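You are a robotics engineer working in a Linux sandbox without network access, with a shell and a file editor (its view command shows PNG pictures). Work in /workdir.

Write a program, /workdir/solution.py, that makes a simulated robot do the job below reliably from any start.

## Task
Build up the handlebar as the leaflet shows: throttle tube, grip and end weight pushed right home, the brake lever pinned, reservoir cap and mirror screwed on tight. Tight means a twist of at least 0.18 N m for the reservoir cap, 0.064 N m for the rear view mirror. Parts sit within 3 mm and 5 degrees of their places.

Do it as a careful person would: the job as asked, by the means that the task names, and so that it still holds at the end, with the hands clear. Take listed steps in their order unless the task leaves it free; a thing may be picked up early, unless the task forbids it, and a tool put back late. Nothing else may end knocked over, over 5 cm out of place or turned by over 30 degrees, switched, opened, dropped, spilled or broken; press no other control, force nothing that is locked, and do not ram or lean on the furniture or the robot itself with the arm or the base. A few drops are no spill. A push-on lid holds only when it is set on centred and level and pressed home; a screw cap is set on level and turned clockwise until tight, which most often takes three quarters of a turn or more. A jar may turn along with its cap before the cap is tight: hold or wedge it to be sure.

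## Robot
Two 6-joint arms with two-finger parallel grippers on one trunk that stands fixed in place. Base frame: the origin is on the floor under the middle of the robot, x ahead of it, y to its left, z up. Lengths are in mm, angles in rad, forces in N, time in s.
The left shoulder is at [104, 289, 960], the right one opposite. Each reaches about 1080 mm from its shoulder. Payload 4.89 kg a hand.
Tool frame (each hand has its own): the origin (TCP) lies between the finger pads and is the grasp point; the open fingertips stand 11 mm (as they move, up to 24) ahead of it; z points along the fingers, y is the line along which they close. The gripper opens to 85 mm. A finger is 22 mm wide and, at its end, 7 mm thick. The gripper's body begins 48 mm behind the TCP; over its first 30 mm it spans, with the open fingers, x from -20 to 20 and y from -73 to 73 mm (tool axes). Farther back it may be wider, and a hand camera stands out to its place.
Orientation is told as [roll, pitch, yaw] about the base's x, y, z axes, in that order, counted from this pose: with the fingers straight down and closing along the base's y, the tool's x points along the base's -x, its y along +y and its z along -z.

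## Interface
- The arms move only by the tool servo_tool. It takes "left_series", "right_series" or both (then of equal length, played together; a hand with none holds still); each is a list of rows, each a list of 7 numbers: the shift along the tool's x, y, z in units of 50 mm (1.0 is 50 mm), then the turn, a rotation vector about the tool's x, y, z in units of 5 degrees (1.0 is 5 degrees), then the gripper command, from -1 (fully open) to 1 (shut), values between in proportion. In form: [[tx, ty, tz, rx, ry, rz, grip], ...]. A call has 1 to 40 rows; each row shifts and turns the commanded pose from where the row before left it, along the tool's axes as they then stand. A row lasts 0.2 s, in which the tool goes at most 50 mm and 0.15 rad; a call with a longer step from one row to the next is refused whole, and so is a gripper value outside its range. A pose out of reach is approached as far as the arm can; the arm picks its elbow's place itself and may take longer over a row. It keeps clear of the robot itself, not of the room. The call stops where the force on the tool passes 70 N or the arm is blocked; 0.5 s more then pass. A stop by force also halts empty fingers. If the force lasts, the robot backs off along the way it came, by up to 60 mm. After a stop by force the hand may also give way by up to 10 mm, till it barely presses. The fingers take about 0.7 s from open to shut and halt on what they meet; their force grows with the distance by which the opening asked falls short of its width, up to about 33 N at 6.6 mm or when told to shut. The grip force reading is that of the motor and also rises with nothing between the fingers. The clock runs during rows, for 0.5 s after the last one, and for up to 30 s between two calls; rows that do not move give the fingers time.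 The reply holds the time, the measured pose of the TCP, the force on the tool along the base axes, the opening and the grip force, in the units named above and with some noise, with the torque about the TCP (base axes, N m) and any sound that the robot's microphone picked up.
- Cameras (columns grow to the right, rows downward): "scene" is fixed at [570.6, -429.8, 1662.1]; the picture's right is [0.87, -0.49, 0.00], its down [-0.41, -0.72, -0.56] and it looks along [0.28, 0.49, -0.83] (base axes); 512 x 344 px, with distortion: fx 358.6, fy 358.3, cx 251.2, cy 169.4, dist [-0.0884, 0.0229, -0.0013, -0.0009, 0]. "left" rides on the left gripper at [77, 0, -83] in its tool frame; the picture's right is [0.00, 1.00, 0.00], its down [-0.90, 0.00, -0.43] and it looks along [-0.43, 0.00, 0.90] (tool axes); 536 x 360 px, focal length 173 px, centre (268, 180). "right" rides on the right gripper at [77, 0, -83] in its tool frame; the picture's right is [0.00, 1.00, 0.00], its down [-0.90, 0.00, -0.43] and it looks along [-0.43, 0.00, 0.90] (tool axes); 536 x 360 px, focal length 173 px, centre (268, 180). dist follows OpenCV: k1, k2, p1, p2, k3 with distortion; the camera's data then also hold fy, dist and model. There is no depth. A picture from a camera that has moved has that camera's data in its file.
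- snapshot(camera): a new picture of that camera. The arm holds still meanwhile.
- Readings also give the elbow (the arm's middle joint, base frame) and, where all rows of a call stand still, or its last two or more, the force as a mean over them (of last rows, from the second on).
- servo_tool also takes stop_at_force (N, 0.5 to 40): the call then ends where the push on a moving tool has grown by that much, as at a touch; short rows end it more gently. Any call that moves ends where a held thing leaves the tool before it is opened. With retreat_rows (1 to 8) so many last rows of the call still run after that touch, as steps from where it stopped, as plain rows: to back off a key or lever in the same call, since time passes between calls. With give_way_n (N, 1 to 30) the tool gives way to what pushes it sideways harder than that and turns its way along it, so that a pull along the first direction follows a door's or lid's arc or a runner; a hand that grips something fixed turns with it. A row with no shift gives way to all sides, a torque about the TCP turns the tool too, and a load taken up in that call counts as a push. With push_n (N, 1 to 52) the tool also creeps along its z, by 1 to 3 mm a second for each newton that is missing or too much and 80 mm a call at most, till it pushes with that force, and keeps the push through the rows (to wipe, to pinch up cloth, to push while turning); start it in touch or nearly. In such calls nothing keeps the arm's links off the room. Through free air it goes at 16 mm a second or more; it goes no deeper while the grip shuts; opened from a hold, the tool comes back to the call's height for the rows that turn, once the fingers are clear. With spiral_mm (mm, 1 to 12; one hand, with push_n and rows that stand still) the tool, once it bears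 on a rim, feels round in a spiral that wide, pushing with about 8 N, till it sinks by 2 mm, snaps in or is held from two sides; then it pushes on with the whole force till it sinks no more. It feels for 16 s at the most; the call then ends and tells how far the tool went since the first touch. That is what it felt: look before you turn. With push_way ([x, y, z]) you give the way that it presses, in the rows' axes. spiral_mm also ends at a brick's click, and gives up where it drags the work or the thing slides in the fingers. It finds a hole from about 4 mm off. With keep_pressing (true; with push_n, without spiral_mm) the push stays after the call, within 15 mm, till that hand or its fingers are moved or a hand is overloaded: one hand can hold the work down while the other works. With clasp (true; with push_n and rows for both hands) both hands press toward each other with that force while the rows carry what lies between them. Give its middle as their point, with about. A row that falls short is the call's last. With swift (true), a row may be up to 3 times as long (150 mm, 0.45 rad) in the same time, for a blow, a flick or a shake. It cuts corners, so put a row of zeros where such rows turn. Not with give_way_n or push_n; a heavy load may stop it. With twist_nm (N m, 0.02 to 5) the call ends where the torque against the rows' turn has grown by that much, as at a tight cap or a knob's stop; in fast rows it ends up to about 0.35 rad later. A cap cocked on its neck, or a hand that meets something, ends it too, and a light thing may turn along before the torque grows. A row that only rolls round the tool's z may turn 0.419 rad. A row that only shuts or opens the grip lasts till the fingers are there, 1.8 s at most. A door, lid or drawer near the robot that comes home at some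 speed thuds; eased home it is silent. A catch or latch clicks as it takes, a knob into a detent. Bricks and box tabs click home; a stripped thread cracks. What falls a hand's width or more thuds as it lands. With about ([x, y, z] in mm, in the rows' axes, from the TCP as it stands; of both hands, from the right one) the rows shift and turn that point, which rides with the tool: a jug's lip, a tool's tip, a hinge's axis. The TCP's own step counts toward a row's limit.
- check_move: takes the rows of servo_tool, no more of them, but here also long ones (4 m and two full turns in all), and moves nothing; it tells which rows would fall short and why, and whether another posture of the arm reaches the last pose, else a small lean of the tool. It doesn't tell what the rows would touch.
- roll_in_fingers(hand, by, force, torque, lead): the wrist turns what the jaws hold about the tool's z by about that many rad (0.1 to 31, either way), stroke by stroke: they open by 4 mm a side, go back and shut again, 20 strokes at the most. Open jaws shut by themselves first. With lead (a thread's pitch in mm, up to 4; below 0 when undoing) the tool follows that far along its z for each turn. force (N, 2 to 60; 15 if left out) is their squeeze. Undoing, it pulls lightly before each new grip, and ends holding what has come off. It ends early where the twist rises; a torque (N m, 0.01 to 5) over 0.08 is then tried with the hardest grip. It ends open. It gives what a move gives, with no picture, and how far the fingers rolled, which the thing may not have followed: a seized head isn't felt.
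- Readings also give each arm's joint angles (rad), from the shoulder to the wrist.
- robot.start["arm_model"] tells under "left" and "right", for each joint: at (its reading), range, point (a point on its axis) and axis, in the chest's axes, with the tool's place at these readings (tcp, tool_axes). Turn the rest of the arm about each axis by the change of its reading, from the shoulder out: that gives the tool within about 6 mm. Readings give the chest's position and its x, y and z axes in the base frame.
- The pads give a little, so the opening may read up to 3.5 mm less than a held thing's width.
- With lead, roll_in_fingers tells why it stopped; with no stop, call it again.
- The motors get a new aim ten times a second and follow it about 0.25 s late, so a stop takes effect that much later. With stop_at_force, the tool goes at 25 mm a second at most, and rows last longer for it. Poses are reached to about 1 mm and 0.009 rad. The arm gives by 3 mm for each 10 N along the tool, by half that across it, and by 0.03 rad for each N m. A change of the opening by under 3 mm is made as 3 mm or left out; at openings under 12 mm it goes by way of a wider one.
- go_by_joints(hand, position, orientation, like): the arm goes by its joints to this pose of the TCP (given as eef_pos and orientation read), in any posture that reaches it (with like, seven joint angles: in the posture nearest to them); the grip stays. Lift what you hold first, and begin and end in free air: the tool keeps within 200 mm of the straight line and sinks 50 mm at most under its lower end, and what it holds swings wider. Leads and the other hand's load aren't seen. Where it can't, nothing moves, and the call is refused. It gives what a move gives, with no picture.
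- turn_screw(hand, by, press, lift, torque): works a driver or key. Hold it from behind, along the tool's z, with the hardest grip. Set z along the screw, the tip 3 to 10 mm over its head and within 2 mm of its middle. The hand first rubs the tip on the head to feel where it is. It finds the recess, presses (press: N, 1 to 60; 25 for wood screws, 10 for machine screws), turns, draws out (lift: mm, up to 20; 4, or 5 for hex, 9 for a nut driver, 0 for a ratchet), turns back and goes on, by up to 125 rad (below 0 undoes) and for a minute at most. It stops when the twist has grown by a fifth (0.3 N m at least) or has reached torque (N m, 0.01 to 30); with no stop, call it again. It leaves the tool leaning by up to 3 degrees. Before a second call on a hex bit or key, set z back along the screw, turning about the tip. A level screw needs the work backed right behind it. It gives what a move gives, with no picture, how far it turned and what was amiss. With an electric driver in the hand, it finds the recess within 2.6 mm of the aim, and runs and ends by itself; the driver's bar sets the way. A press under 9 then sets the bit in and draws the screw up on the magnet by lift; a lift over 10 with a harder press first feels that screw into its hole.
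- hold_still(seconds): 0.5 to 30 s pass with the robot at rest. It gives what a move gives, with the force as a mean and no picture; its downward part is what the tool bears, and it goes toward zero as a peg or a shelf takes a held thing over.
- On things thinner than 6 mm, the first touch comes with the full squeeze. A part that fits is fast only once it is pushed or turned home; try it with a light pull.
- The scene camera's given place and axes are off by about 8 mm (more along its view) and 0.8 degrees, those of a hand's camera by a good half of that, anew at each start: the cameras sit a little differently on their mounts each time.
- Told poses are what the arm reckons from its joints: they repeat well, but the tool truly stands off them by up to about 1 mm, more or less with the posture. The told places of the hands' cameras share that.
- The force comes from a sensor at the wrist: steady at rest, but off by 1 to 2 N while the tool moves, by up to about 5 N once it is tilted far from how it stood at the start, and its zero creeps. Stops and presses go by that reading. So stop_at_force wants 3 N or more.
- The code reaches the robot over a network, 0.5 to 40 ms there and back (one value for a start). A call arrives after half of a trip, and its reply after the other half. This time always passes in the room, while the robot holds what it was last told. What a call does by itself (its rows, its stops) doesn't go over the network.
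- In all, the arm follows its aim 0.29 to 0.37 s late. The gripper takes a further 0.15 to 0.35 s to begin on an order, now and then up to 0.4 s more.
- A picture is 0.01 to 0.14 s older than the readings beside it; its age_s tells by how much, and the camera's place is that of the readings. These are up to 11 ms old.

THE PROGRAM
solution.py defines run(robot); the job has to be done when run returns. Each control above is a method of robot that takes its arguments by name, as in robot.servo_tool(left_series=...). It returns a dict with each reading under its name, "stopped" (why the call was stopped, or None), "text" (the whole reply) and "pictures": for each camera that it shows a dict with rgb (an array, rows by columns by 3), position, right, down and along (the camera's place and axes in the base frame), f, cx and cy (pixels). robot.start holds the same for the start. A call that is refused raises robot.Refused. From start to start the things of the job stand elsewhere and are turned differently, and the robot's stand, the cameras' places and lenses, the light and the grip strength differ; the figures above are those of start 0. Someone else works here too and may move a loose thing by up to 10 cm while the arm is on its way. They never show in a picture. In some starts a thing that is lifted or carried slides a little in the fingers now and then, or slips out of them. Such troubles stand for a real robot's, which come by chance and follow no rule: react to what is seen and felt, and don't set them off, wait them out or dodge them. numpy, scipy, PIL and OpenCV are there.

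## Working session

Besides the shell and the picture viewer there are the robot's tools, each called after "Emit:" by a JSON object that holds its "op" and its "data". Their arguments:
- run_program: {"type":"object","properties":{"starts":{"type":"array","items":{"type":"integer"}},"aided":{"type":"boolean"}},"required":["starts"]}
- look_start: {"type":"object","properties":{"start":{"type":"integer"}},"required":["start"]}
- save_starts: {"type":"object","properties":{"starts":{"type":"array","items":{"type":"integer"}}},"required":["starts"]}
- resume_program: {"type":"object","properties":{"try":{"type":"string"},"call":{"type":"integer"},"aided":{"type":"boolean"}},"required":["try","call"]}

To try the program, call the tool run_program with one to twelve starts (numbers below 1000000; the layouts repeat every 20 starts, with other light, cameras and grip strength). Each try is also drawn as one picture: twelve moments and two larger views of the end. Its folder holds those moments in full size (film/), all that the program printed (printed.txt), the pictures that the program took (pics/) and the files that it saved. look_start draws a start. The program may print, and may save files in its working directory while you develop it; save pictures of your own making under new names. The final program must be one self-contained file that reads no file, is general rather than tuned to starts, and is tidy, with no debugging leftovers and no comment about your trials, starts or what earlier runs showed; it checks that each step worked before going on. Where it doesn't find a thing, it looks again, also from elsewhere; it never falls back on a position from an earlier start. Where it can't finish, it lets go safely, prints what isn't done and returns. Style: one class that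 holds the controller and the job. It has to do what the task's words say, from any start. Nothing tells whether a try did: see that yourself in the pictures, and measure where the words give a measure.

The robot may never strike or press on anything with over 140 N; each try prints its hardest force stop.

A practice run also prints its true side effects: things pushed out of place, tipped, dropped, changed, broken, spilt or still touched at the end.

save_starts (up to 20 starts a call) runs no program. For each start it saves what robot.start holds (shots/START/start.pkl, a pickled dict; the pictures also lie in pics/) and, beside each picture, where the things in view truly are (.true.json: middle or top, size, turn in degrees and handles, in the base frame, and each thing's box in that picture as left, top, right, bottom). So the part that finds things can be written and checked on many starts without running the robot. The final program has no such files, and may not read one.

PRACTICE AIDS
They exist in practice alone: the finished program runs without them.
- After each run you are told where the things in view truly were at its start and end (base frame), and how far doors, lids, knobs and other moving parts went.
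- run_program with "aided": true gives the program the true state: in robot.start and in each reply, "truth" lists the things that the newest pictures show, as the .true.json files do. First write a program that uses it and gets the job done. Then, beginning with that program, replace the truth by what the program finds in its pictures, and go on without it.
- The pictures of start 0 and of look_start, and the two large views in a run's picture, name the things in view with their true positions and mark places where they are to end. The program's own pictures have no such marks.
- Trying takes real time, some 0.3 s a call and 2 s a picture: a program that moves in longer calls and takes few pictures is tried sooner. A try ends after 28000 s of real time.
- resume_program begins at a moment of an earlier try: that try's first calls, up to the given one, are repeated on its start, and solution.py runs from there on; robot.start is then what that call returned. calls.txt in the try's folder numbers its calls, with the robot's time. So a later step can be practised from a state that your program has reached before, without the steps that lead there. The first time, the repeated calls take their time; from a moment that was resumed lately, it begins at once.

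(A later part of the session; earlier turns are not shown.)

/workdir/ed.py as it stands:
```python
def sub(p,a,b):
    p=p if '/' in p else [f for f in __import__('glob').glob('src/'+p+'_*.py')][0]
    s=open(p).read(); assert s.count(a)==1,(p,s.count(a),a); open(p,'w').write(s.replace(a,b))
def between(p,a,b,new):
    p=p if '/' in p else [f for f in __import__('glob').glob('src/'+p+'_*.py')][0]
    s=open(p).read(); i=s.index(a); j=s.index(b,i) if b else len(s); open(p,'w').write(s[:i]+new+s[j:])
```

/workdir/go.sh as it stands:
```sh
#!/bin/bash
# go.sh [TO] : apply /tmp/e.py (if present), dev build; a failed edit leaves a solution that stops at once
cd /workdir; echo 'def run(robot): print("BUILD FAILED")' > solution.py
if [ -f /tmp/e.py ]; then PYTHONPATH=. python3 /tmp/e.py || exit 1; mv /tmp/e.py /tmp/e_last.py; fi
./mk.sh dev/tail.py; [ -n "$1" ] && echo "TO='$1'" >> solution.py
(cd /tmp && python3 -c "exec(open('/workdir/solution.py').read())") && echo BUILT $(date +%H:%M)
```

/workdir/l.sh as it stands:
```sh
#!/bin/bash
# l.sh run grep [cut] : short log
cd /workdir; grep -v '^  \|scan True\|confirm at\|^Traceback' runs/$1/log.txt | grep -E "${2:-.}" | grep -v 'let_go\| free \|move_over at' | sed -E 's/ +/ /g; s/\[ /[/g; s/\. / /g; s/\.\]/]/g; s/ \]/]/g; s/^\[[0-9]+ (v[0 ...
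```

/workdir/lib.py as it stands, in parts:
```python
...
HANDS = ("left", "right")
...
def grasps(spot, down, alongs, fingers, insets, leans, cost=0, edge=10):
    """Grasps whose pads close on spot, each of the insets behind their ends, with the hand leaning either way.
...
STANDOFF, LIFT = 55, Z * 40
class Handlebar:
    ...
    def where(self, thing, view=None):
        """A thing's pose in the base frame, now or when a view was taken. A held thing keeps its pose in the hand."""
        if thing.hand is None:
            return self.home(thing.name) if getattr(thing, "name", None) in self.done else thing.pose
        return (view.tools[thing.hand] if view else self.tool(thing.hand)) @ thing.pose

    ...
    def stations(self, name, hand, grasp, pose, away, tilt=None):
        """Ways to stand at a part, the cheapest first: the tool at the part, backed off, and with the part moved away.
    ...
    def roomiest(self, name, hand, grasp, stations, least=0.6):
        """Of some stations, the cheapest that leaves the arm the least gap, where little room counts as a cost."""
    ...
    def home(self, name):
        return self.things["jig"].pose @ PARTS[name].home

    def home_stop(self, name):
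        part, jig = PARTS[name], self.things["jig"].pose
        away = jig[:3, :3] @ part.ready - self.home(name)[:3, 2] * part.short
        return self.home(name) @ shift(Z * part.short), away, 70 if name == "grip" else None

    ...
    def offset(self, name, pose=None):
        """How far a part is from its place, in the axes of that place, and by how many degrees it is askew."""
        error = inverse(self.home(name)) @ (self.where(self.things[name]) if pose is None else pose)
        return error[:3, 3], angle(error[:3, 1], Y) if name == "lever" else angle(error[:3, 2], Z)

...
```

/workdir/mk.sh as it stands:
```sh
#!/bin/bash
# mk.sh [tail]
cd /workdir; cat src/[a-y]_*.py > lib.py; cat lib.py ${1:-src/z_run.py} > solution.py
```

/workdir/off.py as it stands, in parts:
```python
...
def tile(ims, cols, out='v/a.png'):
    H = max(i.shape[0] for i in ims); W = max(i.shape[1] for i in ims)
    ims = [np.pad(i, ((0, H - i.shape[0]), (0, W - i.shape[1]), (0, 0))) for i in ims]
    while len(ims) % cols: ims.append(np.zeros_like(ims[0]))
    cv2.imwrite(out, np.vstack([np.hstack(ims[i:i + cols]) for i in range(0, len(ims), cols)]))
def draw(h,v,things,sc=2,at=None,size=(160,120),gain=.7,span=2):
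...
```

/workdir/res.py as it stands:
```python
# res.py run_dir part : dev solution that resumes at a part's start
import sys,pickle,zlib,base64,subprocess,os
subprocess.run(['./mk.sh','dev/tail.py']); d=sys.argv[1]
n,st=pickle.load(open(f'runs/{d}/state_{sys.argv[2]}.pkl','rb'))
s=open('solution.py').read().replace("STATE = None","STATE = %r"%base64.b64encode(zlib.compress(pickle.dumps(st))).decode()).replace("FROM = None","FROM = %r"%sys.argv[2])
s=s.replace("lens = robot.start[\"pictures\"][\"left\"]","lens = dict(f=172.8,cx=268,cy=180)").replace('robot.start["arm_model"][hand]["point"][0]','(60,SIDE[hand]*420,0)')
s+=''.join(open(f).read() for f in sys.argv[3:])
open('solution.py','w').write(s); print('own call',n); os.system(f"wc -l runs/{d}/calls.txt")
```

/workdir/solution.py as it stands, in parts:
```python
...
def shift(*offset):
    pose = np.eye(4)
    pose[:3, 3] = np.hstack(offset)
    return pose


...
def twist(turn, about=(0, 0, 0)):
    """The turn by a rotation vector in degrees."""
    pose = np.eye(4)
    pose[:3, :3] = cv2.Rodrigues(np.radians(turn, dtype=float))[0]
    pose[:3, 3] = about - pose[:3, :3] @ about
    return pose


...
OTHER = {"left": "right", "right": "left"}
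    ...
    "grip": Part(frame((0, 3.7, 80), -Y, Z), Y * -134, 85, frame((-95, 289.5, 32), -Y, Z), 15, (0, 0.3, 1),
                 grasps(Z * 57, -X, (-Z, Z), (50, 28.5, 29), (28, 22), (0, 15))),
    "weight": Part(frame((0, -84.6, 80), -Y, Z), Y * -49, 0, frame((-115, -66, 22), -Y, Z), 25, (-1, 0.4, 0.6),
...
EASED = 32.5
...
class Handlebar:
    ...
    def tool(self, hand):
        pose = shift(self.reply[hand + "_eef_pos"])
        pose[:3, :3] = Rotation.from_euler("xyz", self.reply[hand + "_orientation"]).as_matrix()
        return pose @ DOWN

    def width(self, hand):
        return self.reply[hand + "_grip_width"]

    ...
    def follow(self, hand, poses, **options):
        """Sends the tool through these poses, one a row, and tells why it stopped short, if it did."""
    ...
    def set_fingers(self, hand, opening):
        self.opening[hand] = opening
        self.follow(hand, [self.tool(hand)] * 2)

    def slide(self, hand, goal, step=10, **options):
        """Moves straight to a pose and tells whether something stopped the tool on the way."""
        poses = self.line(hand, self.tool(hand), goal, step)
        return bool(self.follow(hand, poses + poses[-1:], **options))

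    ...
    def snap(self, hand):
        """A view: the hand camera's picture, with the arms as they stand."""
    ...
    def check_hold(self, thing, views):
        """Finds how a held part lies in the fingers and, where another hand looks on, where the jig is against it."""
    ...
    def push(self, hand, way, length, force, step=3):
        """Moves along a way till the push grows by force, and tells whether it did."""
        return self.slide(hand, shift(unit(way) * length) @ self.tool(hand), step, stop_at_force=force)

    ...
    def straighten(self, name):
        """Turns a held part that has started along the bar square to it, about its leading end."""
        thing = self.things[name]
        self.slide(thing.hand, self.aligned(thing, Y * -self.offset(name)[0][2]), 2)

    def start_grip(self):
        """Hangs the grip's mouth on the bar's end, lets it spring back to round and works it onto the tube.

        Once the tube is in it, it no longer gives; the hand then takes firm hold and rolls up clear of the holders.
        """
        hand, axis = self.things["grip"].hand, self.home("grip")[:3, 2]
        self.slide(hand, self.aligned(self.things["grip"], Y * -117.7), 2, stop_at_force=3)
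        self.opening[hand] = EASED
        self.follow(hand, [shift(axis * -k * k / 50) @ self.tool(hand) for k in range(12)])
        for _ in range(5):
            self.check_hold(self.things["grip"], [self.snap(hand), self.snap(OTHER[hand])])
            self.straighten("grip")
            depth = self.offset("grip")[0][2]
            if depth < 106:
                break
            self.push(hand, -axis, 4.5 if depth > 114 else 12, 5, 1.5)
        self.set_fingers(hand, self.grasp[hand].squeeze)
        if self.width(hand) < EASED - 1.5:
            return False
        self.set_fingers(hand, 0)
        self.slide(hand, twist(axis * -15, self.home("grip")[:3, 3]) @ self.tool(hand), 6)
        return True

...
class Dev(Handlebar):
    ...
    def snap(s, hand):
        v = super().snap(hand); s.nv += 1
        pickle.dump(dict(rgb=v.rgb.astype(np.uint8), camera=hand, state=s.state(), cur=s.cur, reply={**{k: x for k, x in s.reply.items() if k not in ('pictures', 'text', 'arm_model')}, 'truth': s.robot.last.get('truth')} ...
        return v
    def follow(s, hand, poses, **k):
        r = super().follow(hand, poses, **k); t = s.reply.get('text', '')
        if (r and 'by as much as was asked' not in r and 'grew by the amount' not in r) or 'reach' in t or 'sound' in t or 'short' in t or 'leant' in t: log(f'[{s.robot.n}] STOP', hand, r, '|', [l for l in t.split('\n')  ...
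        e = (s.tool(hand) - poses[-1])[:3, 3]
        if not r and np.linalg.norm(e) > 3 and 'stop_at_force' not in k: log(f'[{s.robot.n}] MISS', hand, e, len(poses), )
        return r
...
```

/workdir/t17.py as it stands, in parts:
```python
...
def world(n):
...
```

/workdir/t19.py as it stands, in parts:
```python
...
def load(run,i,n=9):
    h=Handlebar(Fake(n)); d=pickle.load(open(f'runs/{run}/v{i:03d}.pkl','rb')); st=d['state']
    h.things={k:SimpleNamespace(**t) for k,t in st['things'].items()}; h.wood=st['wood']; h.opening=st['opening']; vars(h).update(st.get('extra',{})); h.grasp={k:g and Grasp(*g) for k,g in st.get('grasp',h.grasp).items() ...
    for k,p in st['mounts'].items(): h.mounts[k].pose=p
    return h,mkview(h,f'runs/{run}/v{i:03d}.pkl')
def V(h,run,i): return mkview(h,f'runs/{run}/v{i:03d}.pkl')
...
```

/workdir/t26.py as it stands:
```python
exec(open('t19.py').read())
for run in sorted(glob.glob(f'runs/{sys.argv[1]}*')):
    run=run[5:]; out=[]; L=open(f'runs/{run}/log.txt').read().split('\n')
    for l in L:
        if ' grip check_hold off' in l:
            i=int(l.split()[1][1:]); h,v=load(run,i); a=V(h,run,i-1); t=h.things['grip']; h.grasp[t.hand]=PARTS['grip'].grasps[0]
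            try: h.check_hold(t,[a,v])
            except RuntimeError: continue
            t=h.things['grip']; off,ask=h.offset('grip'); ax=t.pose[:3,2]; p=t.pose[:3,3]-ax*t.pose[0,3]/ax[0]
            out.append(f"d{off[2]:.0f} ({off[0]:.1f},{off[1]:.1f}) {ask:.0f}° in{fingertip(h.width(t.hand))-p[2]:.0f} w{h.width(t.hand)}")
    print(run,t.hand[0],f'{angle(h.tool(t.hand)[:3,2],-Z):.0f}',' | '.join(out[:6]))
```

Emit:
{"op": "resume_program", "data": {"try": "049_start0", "call": 66, "aided": true}}

```text
start 0: the program ran to its end; ended at 185 s after 23 calls; force stops 0; side effects: none; picture: runs/050_start0/film.png
truly, at the start (base frame, mm): throttle tube middle [709.0, -188.0, 782.0], turned -39.0 degrees; rubber grip middle [709.0, 300.0, 786.0], turned -119.0 degrees; bar end weight middle [689.0, -26.0, 776.0], turned -93.0 degrees; brake lever middle [911.0, -165.0, 770.0], turned -90.0 degrees; pivot pin middle [974.0, 21.0, 756.0], turned 57.0 degrees; rubber diaphragm middle [915.0, 468.0, 746.0], turned -140.0 degrees; diaphragm plate middle [793.0, 416.0, 759.0], turned -26.0 degrees; reservoir cap middle [835.0, 324.0, 763.0], turned -99.0 degrees; rear view mirror middle [929.0, 365.0, 835.0], turned -90.0 degrees
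truly, at the end (base frame, mm): throttle tube middle [804.0, 17.0, 833.0], turned 153.0 degrees; rubber grip middle [709.0, 300.0, 786.0], turned 0.0 degrees; bar end weight middle [689.0, -26.0, 776.0], turned -94.0 degrees; brake lever middle [911.0, -165.0, 770.0], turned -90.0 degrees; pivot pin middle [974.0, 21.0, 756.0], turned 57.0 degrees; rubber diaphragm middle [915.0, 468.0, 746.0], turned -140.0 degrees; diaphragm plate middle [793.0, 416.0, 759.0], turned -26.0 degrees; reservoir cap middle [835.0, 324.0, 763.0], turned -99.0 degrees; rear view mirror middle [929.0, 365.0, 835.0], turned -90.0 degrees
Stopped: end. Not done: grip, weight, lever, pin, diaphragm, plate, cap, mirror.
```

```bash
cd /workdir && cat runs/050_start0/log.txt | cut -c1-140; grep -n "flange\|40\b" dev/e1[0-9].py dev/e[5-9].py | head
```

```text
[6 v3 155s] grip locate at [-95.2 231.2  32.4] tilt 90 s.71/141,.78/143,.73/123 ERR [ 0.1  1.  -0.4] tilt 90
6 42 42.4 0.4
6 38 36.8 1.0
6 34 33.6 1.7
6 30 29.6 3.2
6 26 26.5 5.5
no plan 112
dev/e11.py:6:    for f in (10, 20, 30, 40):
dev/e12.py:17:    d.width(h, 25); d.truth('lever'); d.snap(h, 'l6'); d.go(h, d.pose(h)[0] + [0, 0, 50], R); d.truth('lever'); d.still(h, 40); d.truth('lever')
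dev/e13.py:5:    d.go(h, B + head + off + [0, 0, 140], R); d.truth('pin'); d.snap(h, 'p2')
dev/e13.py:10:    d.go(h, B + [41, 50, 140], rpy()); d.go(h, B + [41, 50, 110], rpy(), stop_at_force=12); d.say(h, 'pressed'); d.truth('pin lever')
dev/e14.py:11:    d.go(h, B + head + off + [0, 0, 140], R); c = d.truth('pin'); tip = d.pose(h)[0] - B - c + [0, 0, 16]
dev/e14.py:12:    d.go(h, B + tip + [40.7, 50, 120], R); d.go(h, B + tip + [40.7, 50, 92], R); d.snap(h, 'p3'); d.say(h, 'above'); d.truth('pin')
dev/e14.py:13:    d.go(h, B + tip + [40.7, 50, 65], R, step=1, stop_at_force=6); d.say(h, 'down'); d.truth('pin lever'); d.snap(h, 'p4')
dev/e14.py:14:    d.go(h, B + tip + [40.7, 50, 65], R, step=1, stop_at_force=15); d.say(h, 'down'); d.truth('pin lever')
dev/e14.py:16:    d.go(h, B + [41, 50, 140], rpy()); d.go(h, B + [41, 50, 110], rpy(), stop_at_force=15); d.say(h, 'pressed'); d.truth('pin lever')
dev/e6.py:6:    for w in [40, 31, 28, 25, 22, 19, 16, 13, 45, 29]: d.width(h, w)
```

```bash
cd /workdir && cat > t27.py <<'EOF'
exec(open('t17.py').read().split("if __name__")[0])
for n in (0,3,1,7,17):
    h,B=world(n); h.things['tube'].pose=h.home('tube'); th=h.things['grip']
    G=grasps(Z * 57, -X, (-Z, Z), (50, 28.5, 29), (29,), (0, 8, 15))
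    for hand in HANDS:
        o=[]
        for g in G:
            r=[h.roomiest('grip',hand,g,h.stations('grip',hand,g,*stop)) for stop in [(th.pose,LIFT),h.home_stop('grip')]]
            o.append('/'.join(f'{c:.0f}' for c,_ in r))
        print(n,hand,o)
EOF
timeout 500 python3 t27.py
```

```text
0 left ['19/inf', '15/inf', '8/39', '14/inf', '19/inf', '19/inf', '15/inf', '7/41', '14/inf', '18/inf']
0 right ['inf/9', 'inf/8', 'inf/8', 'inf/8', 'inf/15', 'inf/14', 'inf/7', 'inf/7', 'inf/7', 'inf/7']
3 left ['19/inf', '14/inf', '7/inf', '14/inf', '18/inf', '20/inf', '15/inf', '8/inf', '15/inf', '19/inf']
3 right ['inf/9', 'inf/8', '34/8', '17/8', '22/10', '16/9', '12/7', '29/7', 'inf/7', 'inf/7']
1 left ['18/inf', '14/inf', '7/inf', '13/inf', '17/inf', '20/inf', '16/inf', '8/inf', '15/inf', '19/inf']
1 right ['82/8', '29/8', '10/8', '17/8', '21/10', '16/10', '12/8', '5/7', '23/7', '76/8']
7 left ['18/inf', '13/inf', '6/inf', '13/inf', '17/inf', '21/inf', '16/inf', '9/inf', '15/inf', '20/inf']
7 right ['22/8', '17/8', '10/8', '17/8', '21/9', '17/10', '12/8', '5/7', '12/7', '16/8']
17 left ['20/inf', '16/10', '8/inf', '15/27', '19/inf', '18/inf', '14/29', '7/inf', '13/11', '18/inf']
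17 right ['inf/inf', 'inf/33', 'inf/8', 'inf/11', 'inf/inf', 'inf/inf', 'inf/9', 'inf/7', 'inf/30', 'inf/inf']
```

```bash
cd /workdir && cat > /tmp/e.py <<'EOF'
from ed import *
sub('c', '''grasps(Z * 57, -X, (-Z, Z), (50, 28.5, 29), (28, 22), (0, 15))),''', '''grasps(Z * 57, -X, (-Z, Z), (50, 28.5, 29), (29,), (0, 8, 15))
                 + grasps(Z * 57, -X, (-Z, Z), (50, 28.5, 29), (23,), (0, 15), 80)),''')
between('g', '''        self.opening[hand] = EASED
''', '''        self.set_fingers(hand, 0)
        self.slide(hand, twist(axis * -15''', '''        self.opening[hand] = EASED
        self.follow(hand, [shift(axis * -k * k / 70) @ self.tool(hand) for k in range(12)])
        for length in (6, 12):
            self.check_hold(self.things["grip"], [self.snap(hand), self.snap(OTHER[hand])])
            self.straighten("grip")
            self.push(hand, -axis, length, 8, 1.5)
            self.set_fingers(hand, self.grasp[hand].squeeze)
            if self.width(hand) < EASED - 1.5:
                self.slide(hand, shift(axis * 25) @ self.tool(hand), 4)
                raise RuntimeError("the grip did not get onto the tube")
''')
EOF
cat ed.py; ./go.sh weight; grep -n -A24 "def start_grip" solution.py | tail -20; python3 res.py 049_start0 grip; echo "TO='weight'" >> solution.py
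```

```text
def sub(p,a,b):
    p=p if '/' in p else [f for f in __import__('glob').glob('src/'+p+'_*.py')][0]
    s=open(p).read(); assert s.count(a)==1,(p,s.count(a),a); open(p,'w').write(s.replace(a,b))
def between(p,a,b,new):
    p=p if '/' in p else [f for f in __import__('glob').glob('src/'+p+'_*.py')][0]
    s=open(p).read(); i=s.index(a); j=s.index(b,i) if b else len(s); open(p,'w').write(s[:i]+new+s[j:])
BUILT 00:06
1182-        hand, axis = self.things["grip"].hand, self.home("grip")[:3, 2]
1183-        self.slide(hand, self.aligned(self.things["grip"], Y * -117.7), 2, stop_at_force=3)
1184-        self.opening[hand] = EASED
1185-        self.follow(hand, [shift(axis * -k * k / 70) @ self.tool(hand) for k in range(12)])
1186-        for length in (6, 12):
1187-            self.check_hold(self.things["grip"], [self.snap(hand), self.snap(OTHER[hand])])
1188-            self.straighten("grip")
1189-            self.push(hand, -axis, length, 8, 1.5)
1190-            self.set_fingers(hand, self.grasp[hand].squeeze)
1191-            if self.width(hand) < EASED - 1.5:
1192-                self.slide(hand, shift(axis * 25) @ self.tool(hand), 4)
1193-                raise RuntimeError("the grip did not get onto the tube")
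1194-        self.set_fingers(hand, 0)
1195-        self.slide(hand, twist(axis * -15, self.home("grip")[:3, 3]) @ self.tool(hand), 6)
1196-        return True
1197-
1198-    def seat_lever(self):
1199-        """Lays the lever's eye on the lower jaw and moves it into the corner of the perch, where the holes meet."""
1200-        hand, axes = self.things["lever"].hand, self.things["jig"].pose[:3, :3]
1201-        for axis, way, force in ((2, -1, 3), (1, 1, 7), (0, -1, 4)):
162 runs/049_start0/calls.txt
own call 66
```

Emit:
{"op": "resume_program", "data": {"try": "049_start0", "call": 66, "aided": true}}

```text
start 0: the program ran to its end; ended at 279 s after 67 calls; force stops 0; side effects: none; picture: runs/051_start0/film.png
truly, at the start (base frame, mm): throttle tube middle [709.0, -188.0, 782.0], turned -39.0 degrees; rubber grip middle [709.0, 300.0, 786.0], turned -119.0 degrees; bar end weight middle [689.0, -26.0, 776.0], turned -93.0 degrees; brake lever middle [911.0, -165.0, 770.0], turned -90.0 degrees; pivot pin middle [974.0, 21.0, 756.0], turned 57.0 degrees; rubber diaphragm middle [915.0, 468.0, 746.0], turned -140.0 degrees; diaphragm plate middle [793.0, 416.0, 759.0], turned -26.0 degrees; reservoir cap middle [835.0, 324.0, 763.0], turned -99.0 degrees; rear view mirror middle [929.0, 365.0, 835.0], turned -90.0 degrees
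truly, at the end (base frame, mm): throttle tube middle [803.0, 18.0, 833.0], turned 180.0 degrees; rubber grip middle [803.0, 15.0, 833.0], turned 180.0 degrees; bar end weight middle [689.0, -26.0, 776.0], turned -97.0 degrees; brake lever middle [911.0, -165.0, 770.0], turned -90.0 degrees; pivot pin middle [974.0, 21.0, 756.0], turned 57.0 degrees; rubber diaphragm middle [915.0, 468.0, 746.0], turned -140.0 degrees; diaphragm plate middle [793.0, 416.0, 759.0], turned -26.0 degrees; reservoir cap middle [835.0, 324.0, 763.0], turned -99.0 degrees; rear view mirror middle [929.0, 365.0, 835.0], turned -90.0 degrees
Stopped: dev stop. Not done: weight, lever, pin, diaphragm, plate, cap, mirror.
```

```bash
cd /workdir && ./l.sh 051_start0 grip 140 | tail -22; timeout 100 python3 t26.py 051
```

```text
v6 grip take at [-95.2 231.5 32.7] tilt 90 s.68/140,.75/145,.73/120,.72/162,.65/176,.61/166 l w28.8 F[0.2 -0.4 1.4]
v7 grip hold at [-96.1 231.2 69.9] tilt 91 s.81/113 l w28.8 F[-0.1 0.1 -0.3] ERR [0.2 1.1 -0.8] tilt 90
v9 grip hold off [-0.2 -2.6 134.6] 0.4 s.57/113,.67/74 l w28.8 F[0.2 0.6 -1.1] ERR [0.4 0.6 -0.9] tilt 90
v9 grip line_up off [0.3 -1.2 134.3] 0.3 s.57/113,.67/74 l w28.8 F[0.1 1.4 -0.8]
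v11 grip hold off [-2.6 -2.7 117] 9.9 s.57/119,.75/88 l w32.8 F[0.4 1.2 -0.9] ERR [-0.6 1.2 -1.2] tilt 93
v11 grip straighten off [0.6 -0.5 117.6] 0.3 s.57/119,.75/88 l w32.8 F[1.1 0.6 -1.7]
v11 grip push False off [0.4 0.2 111.3] 0.1 s.57/119,.75/88 l w33.2 F[0.2 0.6 -2.1]
v13 grip hold off [-0.9 -1.3 113.6] 0.7 s.50/120,.77/118 l w32.8 F[0.7 0.7 -1.1] ERR [0.6 -0.3 -1.1] tilt 90
v13 grip straighten off [-0.6 -0.2 113.5] 0.1 s.50/120,.77/118 l w32.3 F[2.2 0 -0.6]
v13 grip push True off [-0.6 -0.3 113.1] 0.3 s.50/120,.77/118 l w32.8 F[0.8 0.8 -0.8]
v13 grip start_grip True off [-0.5 -0.5 112.8] 0.2 s.50/120,.77/118 l w32.8 F[1.5 -0.6 -4.6]
v13 grip push True off [-0.6 0 111.3] 0.6 s.50/120,.77/118 l w31.5 F[-0.7 -1.6 -4.5]
v16 grip locate off [-0.6 -0.2 110.9] 12.1 s.76/120,.83/134,.76/128 ERR [0.1 0.6 -0.1] tilt 101
v17 grip confirm off [-0.5 -0.2 111.1] 12.0 s.76/119,.83/134,.76/128,.79/141 ERR [0.1 0.5 0] tilt 101
v18 grip confirm off [-0.1 -0.3 111.3] 12.1 s.73/120,.82/134,.75/130,.80/141,.69/163 ERR [0.2 0.3 0.3] tilt 101
v19 grip confirm off [0.4 -0.3 111.4] 12.4 s.67/116,.82/133,.75/128,.80/138,.73/166,.72/157 ERR [0.2 0.2 0.6] tilt 101
v19 grip take off [0.4 -0.4 111.4] 12.4 s.67/116,.82/133,.75/128,.80/138,.73/166,.72/157 r w34.0 F[-0.1 -0.2 0.8]
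v19 grip straighten off [0.6 0.5 111.9] 0.5 s.67/116,.82/133,.75/128,.80/138,.73/166,.72/157 r w34.0 F[0.1 0.4 -0.8]
v19 grip push False off [-0.2 0.5 3.2] 0.3 s.67/116,.82/133,.75/128,.80/138,.73/166,.72/157 r w34.0 F[1.2 -0.4 -0.7]
v19 grip push True off [-0.3 0.5 0.6] 0.5 s.67/116,.82/133,.75/128,.80/138,.73/166,.72/157 r w34.0 F[0.2 -1.8 0.3]
v22 grip locate off [-1.5 -0 0.6] 0.4 s.76/124,.80/126,.83/100 ERR [0 0.2 -0.9] tilt 90
== grip cpu 11
051_start0 l 70 d135 (-0.2,-2.5) 0° in25 w28.8 | d117 (-2.6,-2.7) 10° in12 w32.8 | d114 (-0.9,-1.3) 1° in9 w32.8
```

```bash
cd /workdir && cat > /tmp/e.py <<'EOF'
from ed import *
between('g', '''        for length in (6, 12):
''', '''        self.set_fingers(hand, 0)
        self.slide(hand, twist(axis * -15''', '''        for _ in range(4):
            self.check_hold(self.things["grip"], [self.snap(hand), self.snap(OTHER[hand])])
            depth = self.offset("grip")[0][2]
            if depth < 108:
                break
            self.straighten("grip")
            self.push(hand, -axis, 6 if depth > 115.5 else 13, 5, 1.5)
        self.set_fingers(hand, self.grasp[hand].squeeze)
        if self.width(hand) < EASED - 1.5:
            self.slide(hand, shift(axis * 25) @ self.tool(hand), 4)
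            raise RuntimeError("the grip did not get onto the tube")
''')
EOF
./go.sh weight
```

```text
BUILT 00:10
```

Emit:
{"op": "run_program", "data": {"starts": [20,23,37,1,2,4], "aided": true}}

```text
start 20: the program ran to its end; ended at 239 s after 114 calls; force stops 0; side effects: none; picture: runs/052_start20/film.png
truly, at the start (base frame, mm): throttle tube middle [709.0, -187.0, 782.0], turned -39.0 degrees; rubber grip middle [709.0, 301.0, 786.0], turned -119.0 degrees; bar end weight middle [689.0, -26.0, 776.0], turned -93.0 degrees; brake lever middle [911.0, -165.0, 770.0], turned -90.0 degrees; pivot pin middle [974.0, 21.0, 756.0], turned 57.0 degrees; rubber diaphragm middle [915.0, 468.0, 746.0], turned -140.0 degrees; diaphragm plate middle [793.0, 416.0, 759.0], turned -26.0 degrees; reservoir cap middle [835.0, 324.0, 763.0], turned -99.0 degrees; rear view mirror middle [929.0, 365.0, 835.0], turned -90.0 degrees
truly, at the end (base frame, mm): throttle tube middle [804.0, 18.0, 833.0], turned 180.0 degrees; rubber grip middle [804.0, 15.0, 833.0], turned 0.0 degrees; bar end weight middle [689.0, -26.0, 776.0], turned -95.0 degrees; brake lever middle [911.0, -165.0, 770.0], turned -90.0 degrees; pivot pin middle [974.0, 21.0, 756.0], turned 57.0 degrees; rubber diaphragm middle [915.0, 468.0, 746.0], turned -140.0 degrees; diaphragm plate middle [793.0, 416.0, 759.0], turned -26.0 degrees; reservoir cap middle [835.0, 324.0, 763.0], turned -99.0 degrees; rear view mirror middle [929.0, 365.0, 835.0], turned -90.0 degrees
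Stopped: dev stop. Not done: weight, lever, pin, diaphragm, plate, cap, mirror.

start 23: the program ran to its end; ended at 242 s after 121 calls; force stops 0; side effects: none; picture: runs/052_start23/film.png
truly, at the start (base frame, mm): throttle tube middle [709.0, -288.0, 782.0], turned -33.0 degrees; rubber grip middle [709.0, 200.0, 786.0], turned -122.0 degrees; bar end weight middle [689.0, -126.0, 776.0], turned -92.0 degrees; brake lever middle [911.0, -265.0, 770.0], turned -90.0 degrees; rubber diaphragm middle [633.0, 224.0, 756.0], turned -3.0 degrees; diaphragm plate middle [812.0, 353.0, 745.0], turned 56.0 degrees; reservoir cap middle [835.0, 207.0, 763.0], turned 39.0 degrees; rear view mirror middle [929.0, 265.0, 835.0], turned -90.0 degrees
truly, at the end (base frame, mm): throttle tube middle [804.0, -83.0, 833.0], turned 180.0 degrees; rubber grip middle [804.0, -86.0, 833.0], turned 0.0 degrees; bar end weight middle [689.0, -126.0, 776.0], turned -95.0 degrees; brake lever middle [911.0, -265.0, 770.0], turned -90.0 degrees; pivot pin middle [960.0, -171.0, 761.0], turned 159.0 degrees; rubber diaphragm middle [633.0, 224.0, 756.0], turned -3.0 degrees; diaphragm plate middle [812.0, 353.0, 745.0], turned 56.0 degrees; reservoir cap middle [835.0, 207.0, 763.0], turned 39.0 degrees; rear view mirror middle [929.0, 265.0, 835.0], turned -90.0 degrees
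Stopped: dev stop. Not done: weight, lever, pin, diaphragm, plate, cap, mirror.

start 37: the program ran to its end; ended at 235 s after 119 calls; force stops 0; side effects: none; picture: runs/052_start37/film.png
truly, at the start (base frame, mm): throttle tube middle [709.0, -88.0, 782.0], turned -39.0 degrees; rubber grip middle [709.0, 400.0, 786.0], turned -119.0 degrees; bar end weight middle [689.0, 74.0, 776.0], turned -93.0 degrees; brake lever middle [911.0, -65.0, 770.0], turned -90.0 degrees; rubber diaphragm middle [858.0, 494.0, 760.0], turned -73.0 degrees; diaphragm plate middle [932.0, 330.0, 759.0], turned 178.0 degrees; reservoir cap middle [842.0, 380.0, 763.0], turned 90.0 degrees; rear view mirror middle [929.0, 465.0, 835.0], turned -90.0 degrees
truly, at the end (base frame, mm): throttle tube middle [804.0, 117.0, 833.0], turned 177.0 degrees; rubber grip middle [804.0, 114.0, 833.0], turned 0.0 degrees; bar end weight middle [689.0, 74.0, 776.0], turned -95.0 degrees; brake lever middle [911.0, -65.0, 770.0], turned -90.0 degrees; pivot pin middle [964.0, 12.0, 761.0], turned 13.0 degrees; rubber diaphragm middle [858.0, 494.0, 760.0], turned -73.0 degrees; diaphragm plate middle [932.0, 330.0, 759.0], turned 178.0 degrees; reservoir cap middle [842.0, 380.0, 763.0], turned 90.0 degrees; rear view mirror middle [929.0, 465.0, 835.0], turned -90.0 degrees
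Stopped: dev stop. Not done: weight, lever, pin, diaphragm, plate, cap, mirror.

start 1: the program ran to its end; ended at 235 s after 114 calls; force stops 0; side effects: none; picture: runs/052_start1/film.png
truly, at the start (base frame, mm): throttle tube middle [709.0, -337.0, 782.0], turned -33.0 degrees; rubber grip middle [709.0, 151.0, 786.0], turned -122.0 degrees; bar end weight middle [689.0, -176.0, 776.0], turned -92.0 degrees; brake lever middle [911.0, -315.0, 770.0], turned -90.0 degrees; rubber diaphragm middle [731.0, 291.0, 754.0], turned 31.0 degrees; diaphragm plate middle [645.0, 178.0, 759.0], turned -144.0 degrees; reservoir cap middle [869.0, 145.0, 763.0], turned -90.0 degrees; rear view mirror middle [929.0, 215.0, 835.0], turned -90.0 degrees; handlebar middle [819.0, -54.0, 812.0], turned -90.0 degrees
truly, at the end (base frame, mm): throttle tube middle [804.0, -132.0, 833.0], turned -180.0 degrees; rubber grip middle [804.0, -136.0, 833.0], turned 0.0 degrees; bar end weight middle [689.0, -176.0, 776.0], turned -95.0 degrees; brake lever middle [911.0, -315.0, 770.0], turned -90.0 degrees; pivot pin middle [904.0, -121.0, 760.0], turned -121.0 degrees; rubber diaphragm middle [731.0, 291.0, 754.0], turned 31.0 degrees; diaphragm plate middle [645.0, 178.0, 759.0], turned -144.0 degrees; reservoir cap middle [869.0, 145.0, 763.0], turned -90.0 degrees; rear view mirror middle [929.0, 215.0, 835.0], turned -90.0 degrees
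Stopped: dev stop. Not done: weight, lever, pin, diaphragm, plate, cap, mirror.

start 2: the program ran to its end; ended at 277 s after 140 calls; force stops 0; side effects: none; picture: runs/052_start2/film.png
truly, at the start (base frame, mm): throttle tube middle [709.0, -388.0, 782.0], turned -38.0 degrees; rubber grip middle [709.0, 100.0, 786.0], turned -120.0 degrees; bar end weight middle [689.0, -226.0, 776.0], turned -92.0 degrees; brake lever middle [911.0, -365.0, 770.0], turned -90.0 degrees; pivot pin middle [972.0, -292.0, 756.0], turned -57.0 degrees; rubber diaphragm middle [792.0, 83.0, 760.0], turned 144.0 degrees; diaphragm plate middle [802.0, 273.0, 745.0], turned -21.0 degrees; reservoir cap middle [870.0, 125.0, 763.0], turned -132.0 degrees; rear view mirror middle [929.0, 165.0, 835.0], turned -90.0 degrees; handlebar middle [819.0, -104.0, 812.0], turned -90.0 degrees; handlebar board middle [804.0, -130.0, 761.0], turned -90.0 degrees
truly, at the end (base frame, mm): throttle tube middle [804.0, -183.0, 833.0], turned 180.0 degrees; rubber grip middle [804.0, -186.0, 833.0], turned 180.0 degrees; bar end weight middle [689.0, -226.0, 776.0], turned -97.0 degrees; brake lever middle [911.0, -365.0, 770.0], turned -90.0 degrees; pivot pin middle [972.0, -292.0, 756.0], turned -57.0 degrees; rubber diaphragm middle [792.0, 83.0, 760.0], turned 144.0 degrees; diaphragm plate middle [802.0, 273.0, 745.0], turned -21.0 degrees; reservoir cap middle [870.0, 125.0, 763.0], turned -132.0 degrees; rear view mirror middle [929.0, 165.0, 835.0], turned -90.0 degrees
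Stopped: dev stop. Not done: weight, lever, pin, diaphragm, plate, cap, mirror.

start 4: the program ran to its end; ended at 241 s after 120 calls; force stops 0; side effects: none; picture: runs/052_start4/film.png
truly, at the start (base frame, mm): throttle tube middle [709.0, -288.0, 782.0], turned -34.0 degrees; rubber grip middle [709.0, 200.0, 786.0], turned -122.0 degrees; bar end weight middle [689.0, -126.0, 776.0], turned -92.0 degrees; brake lever middle [911.0, -265.0, 770.0], turned -90.0 degrees; pivot pin middle [957.0, -104.0, 760.0], turned 149.0 degrees; rubber diaphragm middle [632.0, 263.0, 755.0], turned -83.0 degrees; diaphragm plate middle [765.0, 299.0, 759.0], turned 94.0 degrees; reservoir cap middle [867.0, 219.0, 763.0], turned 4.0 degrees; rear view mirror middle [929.0, 265.0, 835.0], turned -90.0 degrees; handlebar board middle [804.0, -30.0, 761.0], turned -90.0 degrees; handlebar middle [819.0, -4.0, 812.0], turned -90.0 degrees
truly, at the end (base frame, mm): throttle tube middle [804.0, -83.0, 833.0], turned -180.0 degrees; rubber grip middle [804.0, -86.0, 833.0], turned 180.0 degrees; bar end weight middle [689.0, -126.0, 776.0], turned -95.0 degrees; brake lever middle [911.0, -265.0, 770.0], turned -90.0 degrees; pivot pin middle [955.0, -103.0, 761.0], turned 149.0 degrees; rubber diaphragm middle [632.0, 263.0, 755.0], turned -82.0 degrees; diaphragm plate middle [765.0, 299.0, 759.0], turned 94.0 degrees; reservoir cap middle [867.0, 219.0, 763.0], turned 4.0 degrees; rear view mirror middle [929.0, 265.0, 835.0], turned -90.0 degrees
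Stopped: dev stop. Not done: weight, lever, pin, diaphragm, plate, cap, mirror.
```

```bash
cd /workdir && timeout 200 python3 t26.py 052; ./l.sh 052_start2 'FAILED|STOP|MISS' 140; grep -h Trying runs/052*/printed.txt
```

```text
052_start1 r 71 d135 (-0.4,-0.5) 1° in27 w29.2 | d119 (-1.5,-2.6) 9° in16 w32.8 | d114 (-0.8,-0.4) 0° in15 w32.8 | d101 (-0.5,-0.4) 1° in14 w32.8
052_start2 r 70 d133 (0.3,1.0) 1° in28 w28.8 | d119 (-1.5,-4.7) 13° in12 w32.8 | d117 (-0.8,-2.0) 3° in9 w33.2 | d112 (-0.5,-1.7) 0° in8 w33.2 | d100 (-0.5,-2.4) 2° in8 w34.0
052_start20 l 70 d134 (0.4,-2.6) 0° in27 w28.8 | d118 (-2.0,-3.3) 6° in17 w32.8 | d113 (-0.4,-2.1) 1° in16 w32.8 | d102 (-0.4,-1.0) 2° in15 w32.8
052_start23 r 70 d134 (0.6,-2.5) 1° in28 w29.0 | d134 (0.7,-0.2) 0° in27 w29.0 | d119 (-2.0,-4.6) 7° in16 w32.3 | d114 (-0.3,-0.7) 1° in15 w32.7 | d102 (-0.6,-0.8) 0° in15 w32.7
052_start37 l 71 d135 (0.6,-3.2) 0° in28 w29.1 | d134 (0.4,-0.6) 0° in28 w29.1 | d120 (-0.4,-0.9) 7° in19 w32.5 | d114 (0.3,0.1) 1° in18 w32.5 | d101 (0.6,0.2) 1° in18 w33.5
052_start4 r 70 d133 (-0.4,-2.6) 0° in28 w28.3 | d133 (-0.1,0.7) 0° in28 w28.3 | d118 (-2.1,-5.1) 9° in14 w32.9 | d113 (0.0,-1.4) 2° in11 w32.9 | d102 (-0.3,-0.9) 1° in10 w33.1
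[48] MISS left [-3.7 -0.7 -2.1] 19
[72] MISS left [0.6 2.3 -2.2] 13
```

```bash
cd /workdir && ./l.sh 052_start2 . 120 | sed -n '1,40p' | grep -v "hold off" | tail -22; cat runs/052_start2/printed.txt | head -5
```

```text
[72] MISS left [0.6 2.3 -2.2] 13
v30 grip take at [-94.3 229.7 32.2] tilt 90 s.63/148,.77/146,.70/125,.69/155,.64/162,.58/140 r w28.8 F[0.5 -0.2 0.4]
v31 grip hold at [-94.3 229.5 69.8] tilt 90 s.76/99 r w28.8 F[0.4 -0.5 -0.8] ERR [-0.6 -0.7 0] tilt 90
v33 grip line_up off [0.3 -0.1 134.2] 0.2 s.62/99,.41/47 r w28.8 F[-0.6 1 -5.1]
v35 grip straighten off [0.4 0.4 119.5] 0.1 s.54/101,.52/41 r w32.8 F[0.6 0.5 -4.5]
v35 grip push False off [-0.1 0.2 113.5] 0.1 s.54/101,.52/41 r w33.2 F[-0.1 0.4 -4.5]
v37 grip straighten off [0.6 -0.4 117.2] 0.2 s.52/107,.58/54 r w33.6 F[0.8 0.4 -4.7]
v37 grip push False off [-0 -0.1 110.8] 0.2 s.52/107,.58/54 r w33.2 F[0.6 0.2 -4.4]
v39 grip straighten off [0.6 0.6 112] 0.3 s.52/110,.61/59 r w33.6 F[0.7 1 -5.2]
v39 grip push False off [1.1 -0.1 99.2] 0.3 s.52/110,.61/59 r w34.0 F[0.5 -0.7 -3.8]
v41 grip start_grip True off [-1.3 -2.2 99.2] 2.8 s.57/115,.57/64 r w33.2 F[2.2 -0.8 -9.7]
v41 grip straighten off [0.1 -0.1 99.3] 0.5 s.57/115,.57/64 r w32.3 F[2 -0.9 -7.1]
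v41 grip push True off [0.2 -0.2 98.6] 0.4 s.57/115,.57/64 r w34.9 F[2.1 0.9 -5.4]
v44 grip locate off [-1.2 -0.4 98.2] 3.6 s.72/128,.83/135,.81/121 ERR [0.7 0.2 1.2] tilt 94
v45 grip confirm off [-1 -0.2 98.3] 3.6 s.71/130,.82/137,.80/120,.74/132 ERR [0.5 0 1.4] tilt 94
v46 grip confirm off [-0.7 -0 98.7] 4.0 s.68/119,.79/133,.76/121,.81/132,.62/148 ERR [0.4 -0.3 1.3] tilt 94
v47 grip confirm off [-0.3 0.2 99] 4.2 s.63/121,.71/136,.68/119,.85/131,.76/144,.75/140 ERR [0.2 -0.6 1.5] tilt 94
v47 grip take off [-0.3 0.7 99] 4.2 s.63/121,.71/136,.68/119,.85/131,.76/144,.75/140 r w34.4 F[-0.3 0 -0.3]
v47 grip straighten off [-0 -0.4 99] 0.3 s.63/121,.71/136,.68/119,.85/131,.76/144,.75/140 r w34.4 F[0 -0.4 -1.4]
v47 grip push False off [-0.7 -1.1 6] 0.3 s.63/121,.71/136,.68/119,.85/131,.76/144,.75/140 r w34.4 F[-0.6 -1.2 -0.7]
v47 grip push True off [-1.5 -1.2 1.2] 0.3 s.63/121,.71/136,.68/119,.85/131,.76/144,.75/140 r w34.4 F[0.4 -1.5 -0.7]
v50 grip locate off [-1.6 -0.3 0.5] 0.1 s.77/135,.80/123,.75/103 ERR [-0.1 0.7 0.9] tilt 90
Stopped: dev stop. Not done: weight, lever, pin, diaphragm, plate, cap, mirror.
```

```bash
cd /workdir && grep -A40 "== cap" runs/048_start16/log.txt | cut -c1-170 | head -50; echo; grep -A30 "== cap" runs/048_start7/log.txt | cut -c1-150
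```

```text
== cap cpu 10
[349 v128 772s] mirror locate at [124.7 294.8  81.9] tilt 0 s.54/148,.53/122,.57/125 ERR [-0.4 -0.3  0.3] tilt 0
[352 v129 784s] mirror confirm at [124.9 294.8  81.8] tilt 0 s.53/147,.52/121,.57/124,.73/131 ERR [-0.2 -0.4  0.2] tilt 0
[354 v130 786s] mirror confirm at [125.  294.9  81.9] tilt 0 s.53/147,.52/121,.57/124,.74/132,.61/174 ERR [-0.2 -0.3  0.2] tilt 0
[356 v131 788s] mirror confirm at [125.  295.   81.8] tilt 0 s.53/146,.51/121,.56/124,.74/132,.61/174,.56/175 ERR [-0.1 -0.1  0.2] tilt 0
[357 v131 790s] mirror take at [125.2 295.   81.8] tilt 0 s.53/146,.51/121,.56/124,.74/132,.61/174,.56/175 l w16.0 F[0.6 1.3 0.1]
[359 v132 792s] mirror check_hold at [125.6 293.9 121.5] tilt 1 s.54/152 l w16.0 F[ 0.   0.8 -1.8] ERR [ 0.4 -1.3 -0.2] tilt 0
[363 v134 801s] mirror check_hold off [-2.5  2.9 22. ] 1.7 s.62/96,.32/210 l w16.0 F[-0.5  0.8 -1.7] ERR [-0.6  0.8 -1.2] tilt 1
[364 v134 804s] mirror line_up off [ 0.3  1.  24. ] 0.4 s.62/96,.32/210 l w16.0 F[-0.2  1.2 -2. ]
[365 v134 806s] mirror push True off [-0.2  0.6  8.4] 0.4 s.62/96,.32/210 l w16.0 F[-0.5  1.8 -0.9]
[368 v134 810s] mirror push True off [-0.3  1.2  8.4] 0.4 s.62/96,.32/210 l w16.0 F[-0.3  1.6 -1.2]
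[371 v134 814s] mirror push True off [-0.9  0.7  2.3] 0.4 s.62/96,.32/210 l w16.0 F[-0.2  0.8  0. ]
[371 v134 814s] mirror feed True off [-0.9  0.7  2.3] 0.4 s.62/96,.32/210 l w16.0 F[-0.2  0.8  0. ]
   F [-0.2  0.8  0. ] [-0.03, 0.03, 0.03]
[373 v134 817s] mirror let_go off [-0.9  0.7  2.3] 0.4 s.62/96,.32/210
[381 v137 833s] mirror locate off [-0.4  0.5  3.7] 0.4 s.72/122,.59/99,.65/100 ERR [-0.4  0.4 -0. ] tilt 0
[384 v138 842s] mirror confirm off [-0.4  0.4  3.7] 0.4 s.73/123,.58/99,.65/99,.68/114 ERR [-0.3  0.4 -0.1] tilt 0
[386 v139 844s] mirror confirm off [-0.2  0.3  3.8] 0.3 s.72/123,.59/98,.65/99,.67/115,.70/125 ERR [-0.3  0.3  0. ] tilt 0
[388 v140 846s] mirror confirm off [-0.1  0.3  3.8] 0.3 s.72/124,.59/98,.65/99,.68/115,.69/125,.68/113 ERR [-0.2  0.3  0. ] tilt 0
[389 v140 848s] mirror take off [-1.   0.3  3.8] 0.8 s.72/124,.59/98,.65/99,.68/115,.69/125,.68/113 r w16.0 F[-3.8 -0.4  0.4]
   F [-1.1  0.1  0.6] [-0.02, -0.22, 0.03]
[392 v140 856s] mirror let_go off [0.3 0.9 3.7] 0.5 s.72/124,.59/98,.65/99,.68/115,.69/125,.68/113
   F [5.1 0.4 0.1] [0.25, -0.55, 0.02]
[400 v140 890s] mirror let_go off [ 0.1 -1.2  3. ] 0.6 s.72/124,.59/98,.65/99,.68/115,.69/125,.68/113
   F [-0.7  0.8  3.7] [0.04, -0.26, 0.02]
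[408 v140 921s] mirror let_go off [-1.4  1.   2.4] 0.5 s.72/124,.59/98,.65/99,.68/115,.69/125,.68/113
[409] STOP right None | ['right hand out of reach, approached as far as the arm can: row 3 (row 3: joint 3 at its end (1 is at the shoulder); short by 3.0 mm and 0.14 rad
[409] MISS right [ -2.5  -1.  -29.4] 24
   F [-1.8 -2.2  4.5] [-0.02, -0.23, 0.04]
[416 v140 957s] mirror let_go off [ 4.6 -3.   1.9] 0.8 s.72/124,.59/98,.65/99,.68/115,.69/125,.68/113
[417] STOP right None | ['right hand out of reach, approached as far as the arm can: row 3 (row 3: joint 3 at its end (1 is at the shoulder); short by 3.0 mm and 0.14 rad
[417] MISS right [  0.5  -2.8 -28.7] 24
   F [-1.9 -0.2  0.3] [0.02, -0.24, 0.04]
[424 v140 992s] mirror let_go off [-1.8  2.9  1.7] 0.3 s.72/124,.59/98,.65/99,.68/115,.69/125,.68/113
[425] STOP right None | ['right hand out of reach, approached as far as the arm can: row 3 (row 3: joint 3 at its end (1 is at the shoulder); short by 3.0 mm and 0.07 rad
[425] MISS right [  4.4  -3.6 -27.9] 24
   F [-1.4 -0.3 -0.1] [0.05, -0.17, 0.02]
[432 v140 1026s] mirror let_go off [-0.6 -5.4  1.7] 0.5 s.72/124,.59/98,.65/99,.68/115,.69/125,.68/113
[433] STOP right None | ['right hand out of reach, approached as far as the arm can: row 4 (row 4: joint 3 at its end (1 is at the shoulder); short by 3.0 mm and 0.14 rad
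[433] MISS right [  0.4  -6.  -27.4] 24
   F [-1.8 -0.3  0.1] [0.03, -0.24, 0.02]

== cap cpu 27
[436 v160 1031s] mirror locate at [124.7 295.2  80.9] tilt 0 s.55/148,.52/120,.53/127 ERR [-0.2  0.  -0.3] tilt 0
[439 v161 1042s] mirror confirm at [124.9 295.1  80.9] tilt 0 s.55/148,.52/120,.53/127,.74/129 ERR [-0.  -0.  -0.3] tilt 0
[441 v162 1045s] mirror confirm at [124.9 295.1  81. ] tilt 0 s.55/148,.51/121,.53/126,.74/129,.65/166 ERR [-0.  -0.  -0.2] tilt 0
[443 v163 1046s] mirror confirm at [124.9 295.1  80.9] tilt 0 s.55/148,.51/121,.53/126,.74/129,.65/166,.60/181 ERR [-0.  -0.  -0.3] tilt 0
[444 v163 1048s] mirror take at [124.9 295.1  80.9] tilt 0 s.55/148,.51/121,.53/126,.74/129,.65/166,.60/181 l w16.0 F[ 0.4 -1.4  0.5]
[446 v164 1050s] mirror check_hold at [125.6 293.9 119.9] tilt 0 s.57/141 l w16.0 F[ 0.  -1.2 -1.6] ERR [-0.3 -0.2 -1.3] tilt 0
[450 v166 1059s] mirror check_hold off [-2.1  0.7 24.8] 0.8 s.56/85,.32/210 l w16.0 F[-0.2 -1.2 -1.3] ERR [-0.7  0.8 -2. ] tilt 0
[451 v166 1062s] mirror line_up off [ 0.7 -0.4 23.9] 0.2 s.56/85,.32/210 l w16.0 F[-0.5 -1.7 -0.5]
[452 v166 1064s] mirror push True off [0.2 0.2 9.3] 0.2 s.56/85,.32/210 l w16.0 F[ 0.  -1.5 -0.6]
[455 v166 1068s] mirror push True off [0.2 0.6 8.9] 0.2 s.56/85,.32/210 l w16.0 F[-1.7 -1.6 -0.4]
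[458 v166 1071s] mirror push True off [-0.7  0.5  7.9] 0.1 s.56/85,.32/210 l w16.0 F[-0.8 -1.8 -1.1]
[461 v166 1075s] mirror push True off [-0.6 -0.6  8.9] 0.1 s.56/85,.32/210 l w16.0 F[ 0.1 -1.3 -1.5]
[464 v166 1078s] mirror push True off [ 2.1 -2.  10.5] 0.6 s.56/85,.32/210 l w16.0 F[-0.1 -1.6  0.4]
[467 v166 1082s] mirror push True off [ 1.6 -0.1 10.3] 0.1 s.56/85,.32/210 l w16.0 F[ 0.1 -1.5  1. ]
[467 v166 1082s] mirror feed False off [ 1.6 -0.1 10.3] 0.1 s.56/85,.32/210 l w16.0 F[ 0.1 -1.5  1. ]
[471 v168 1085s] mirror check_hold off [ 0.9  0.4 23.5] 0.4 s.54/85,.33/210 l w16.0 F[-0.1 -2.  -1.3] ERR [-1.7  0.8 -2.3] tilt 1
[472 v168 1088s] mirror line_up off [-0.2  0.4 24.1] 0.1 s.54/85,.33/210 l w16.0 F[ 0.1 -2.  -1.3]
[473 v168 1090s] mirror push True off [-0.6  0.1  9.1] 0.1 s.54/85,.33/210 l w16.0 F[-1.  -0.8  0.2]
[476 v168 1093s] mirror push True off [-1.   0.9  8.8] 0.3 s.54/85,.33/210 l w16.0 F[-0.7 -2.1 -0.4]
[479 v168 1097s] mirror push True off [-1.9  0.1  2.3] 0.4 s.54/85,.33/210 l w16.0 F[ 1.5 -4.4 -0.7]
[479 v168 1097s] mirror feed True off [-1.9  0.1  2.3] 0.4 s.54/85,.33/210 l w16.0 F[ 1.5 -4.4 -0.7]
   F [ 1.5 -4.4 -0.7] [0.29, 0.13, 0.01]
[481 v168 1101s] mirror let_go off [-1.9  0.1  2.3] 0.4 s.54/85,.33/210
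[482] MISS left [ 1.6  1.1 -4.1] 18
[489 v171 1116s] mirror locate off [-0.5  0.1  3.9] 0.4 s.67/125,.50/80,.65/93 ERR [-0.6  0.1  0. ] tilt 0
[492 v172 1122s] mirror confirm off [-0.6 -0.   3.9] 0.5 s.67/125,.50/80,.65/93,.73/98 ERR [-0.7  0.1  0. ] tilt 0
[494 v173 1125s] mirror confirm off [-0.4 -0.2  4.1] 0.4 s.66/125,.51/80,.64/94,.72/99,.68/129 ERR [-0.6  0.   0.3] tilt 0
[496 v174 1126s] mirror confirm off [-0.3 -0.2  4.1] 0.4 s.66/126,.51/80,.63/94,.73/99,.67/127,.69/98 ERR [-0.5  0.   0.3] tilt 0
[497 v174 1128s] mirror take off [ 0.3 -0.2  4.1] 0.3 s.66/126,.51/80,.63/94,.73/99,.67/127,.69/98 r w16.0 F[-0.4  0.1 -0.3]
   F [-0.5  0.3 -0.2] [-0.02, -0.09, -0.01]
```

```bash
cd /workdir && cat > t28.py <<'EOF'
exec(open('t19.py').read())
run=sys.argv[1]; i=int(sys.argv[2]); name=sys.argv[3]
h,v=load(run,i); a=V(h,run,i-1); v=V(h,run,i); t=h.things[name]; h.check_hold(t,[a,v]); t=h.things[name]
print(t.scores,t.counts,h.offset(name))
tile([draw(h,x,[t,h.things['jig']],sc=2,at=h.where(t)[:3,3]+Z*30,size=(300,260)) for x in (a,v)],2)
EOF
timeout 100 python3 t28.py 048_start7 166 mirror
```

```text
[0.56 0.32] [ 85. 210.] (array([-2.1 ,  0.66, 24.77]), np.float64(0.7694277946554916))
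```

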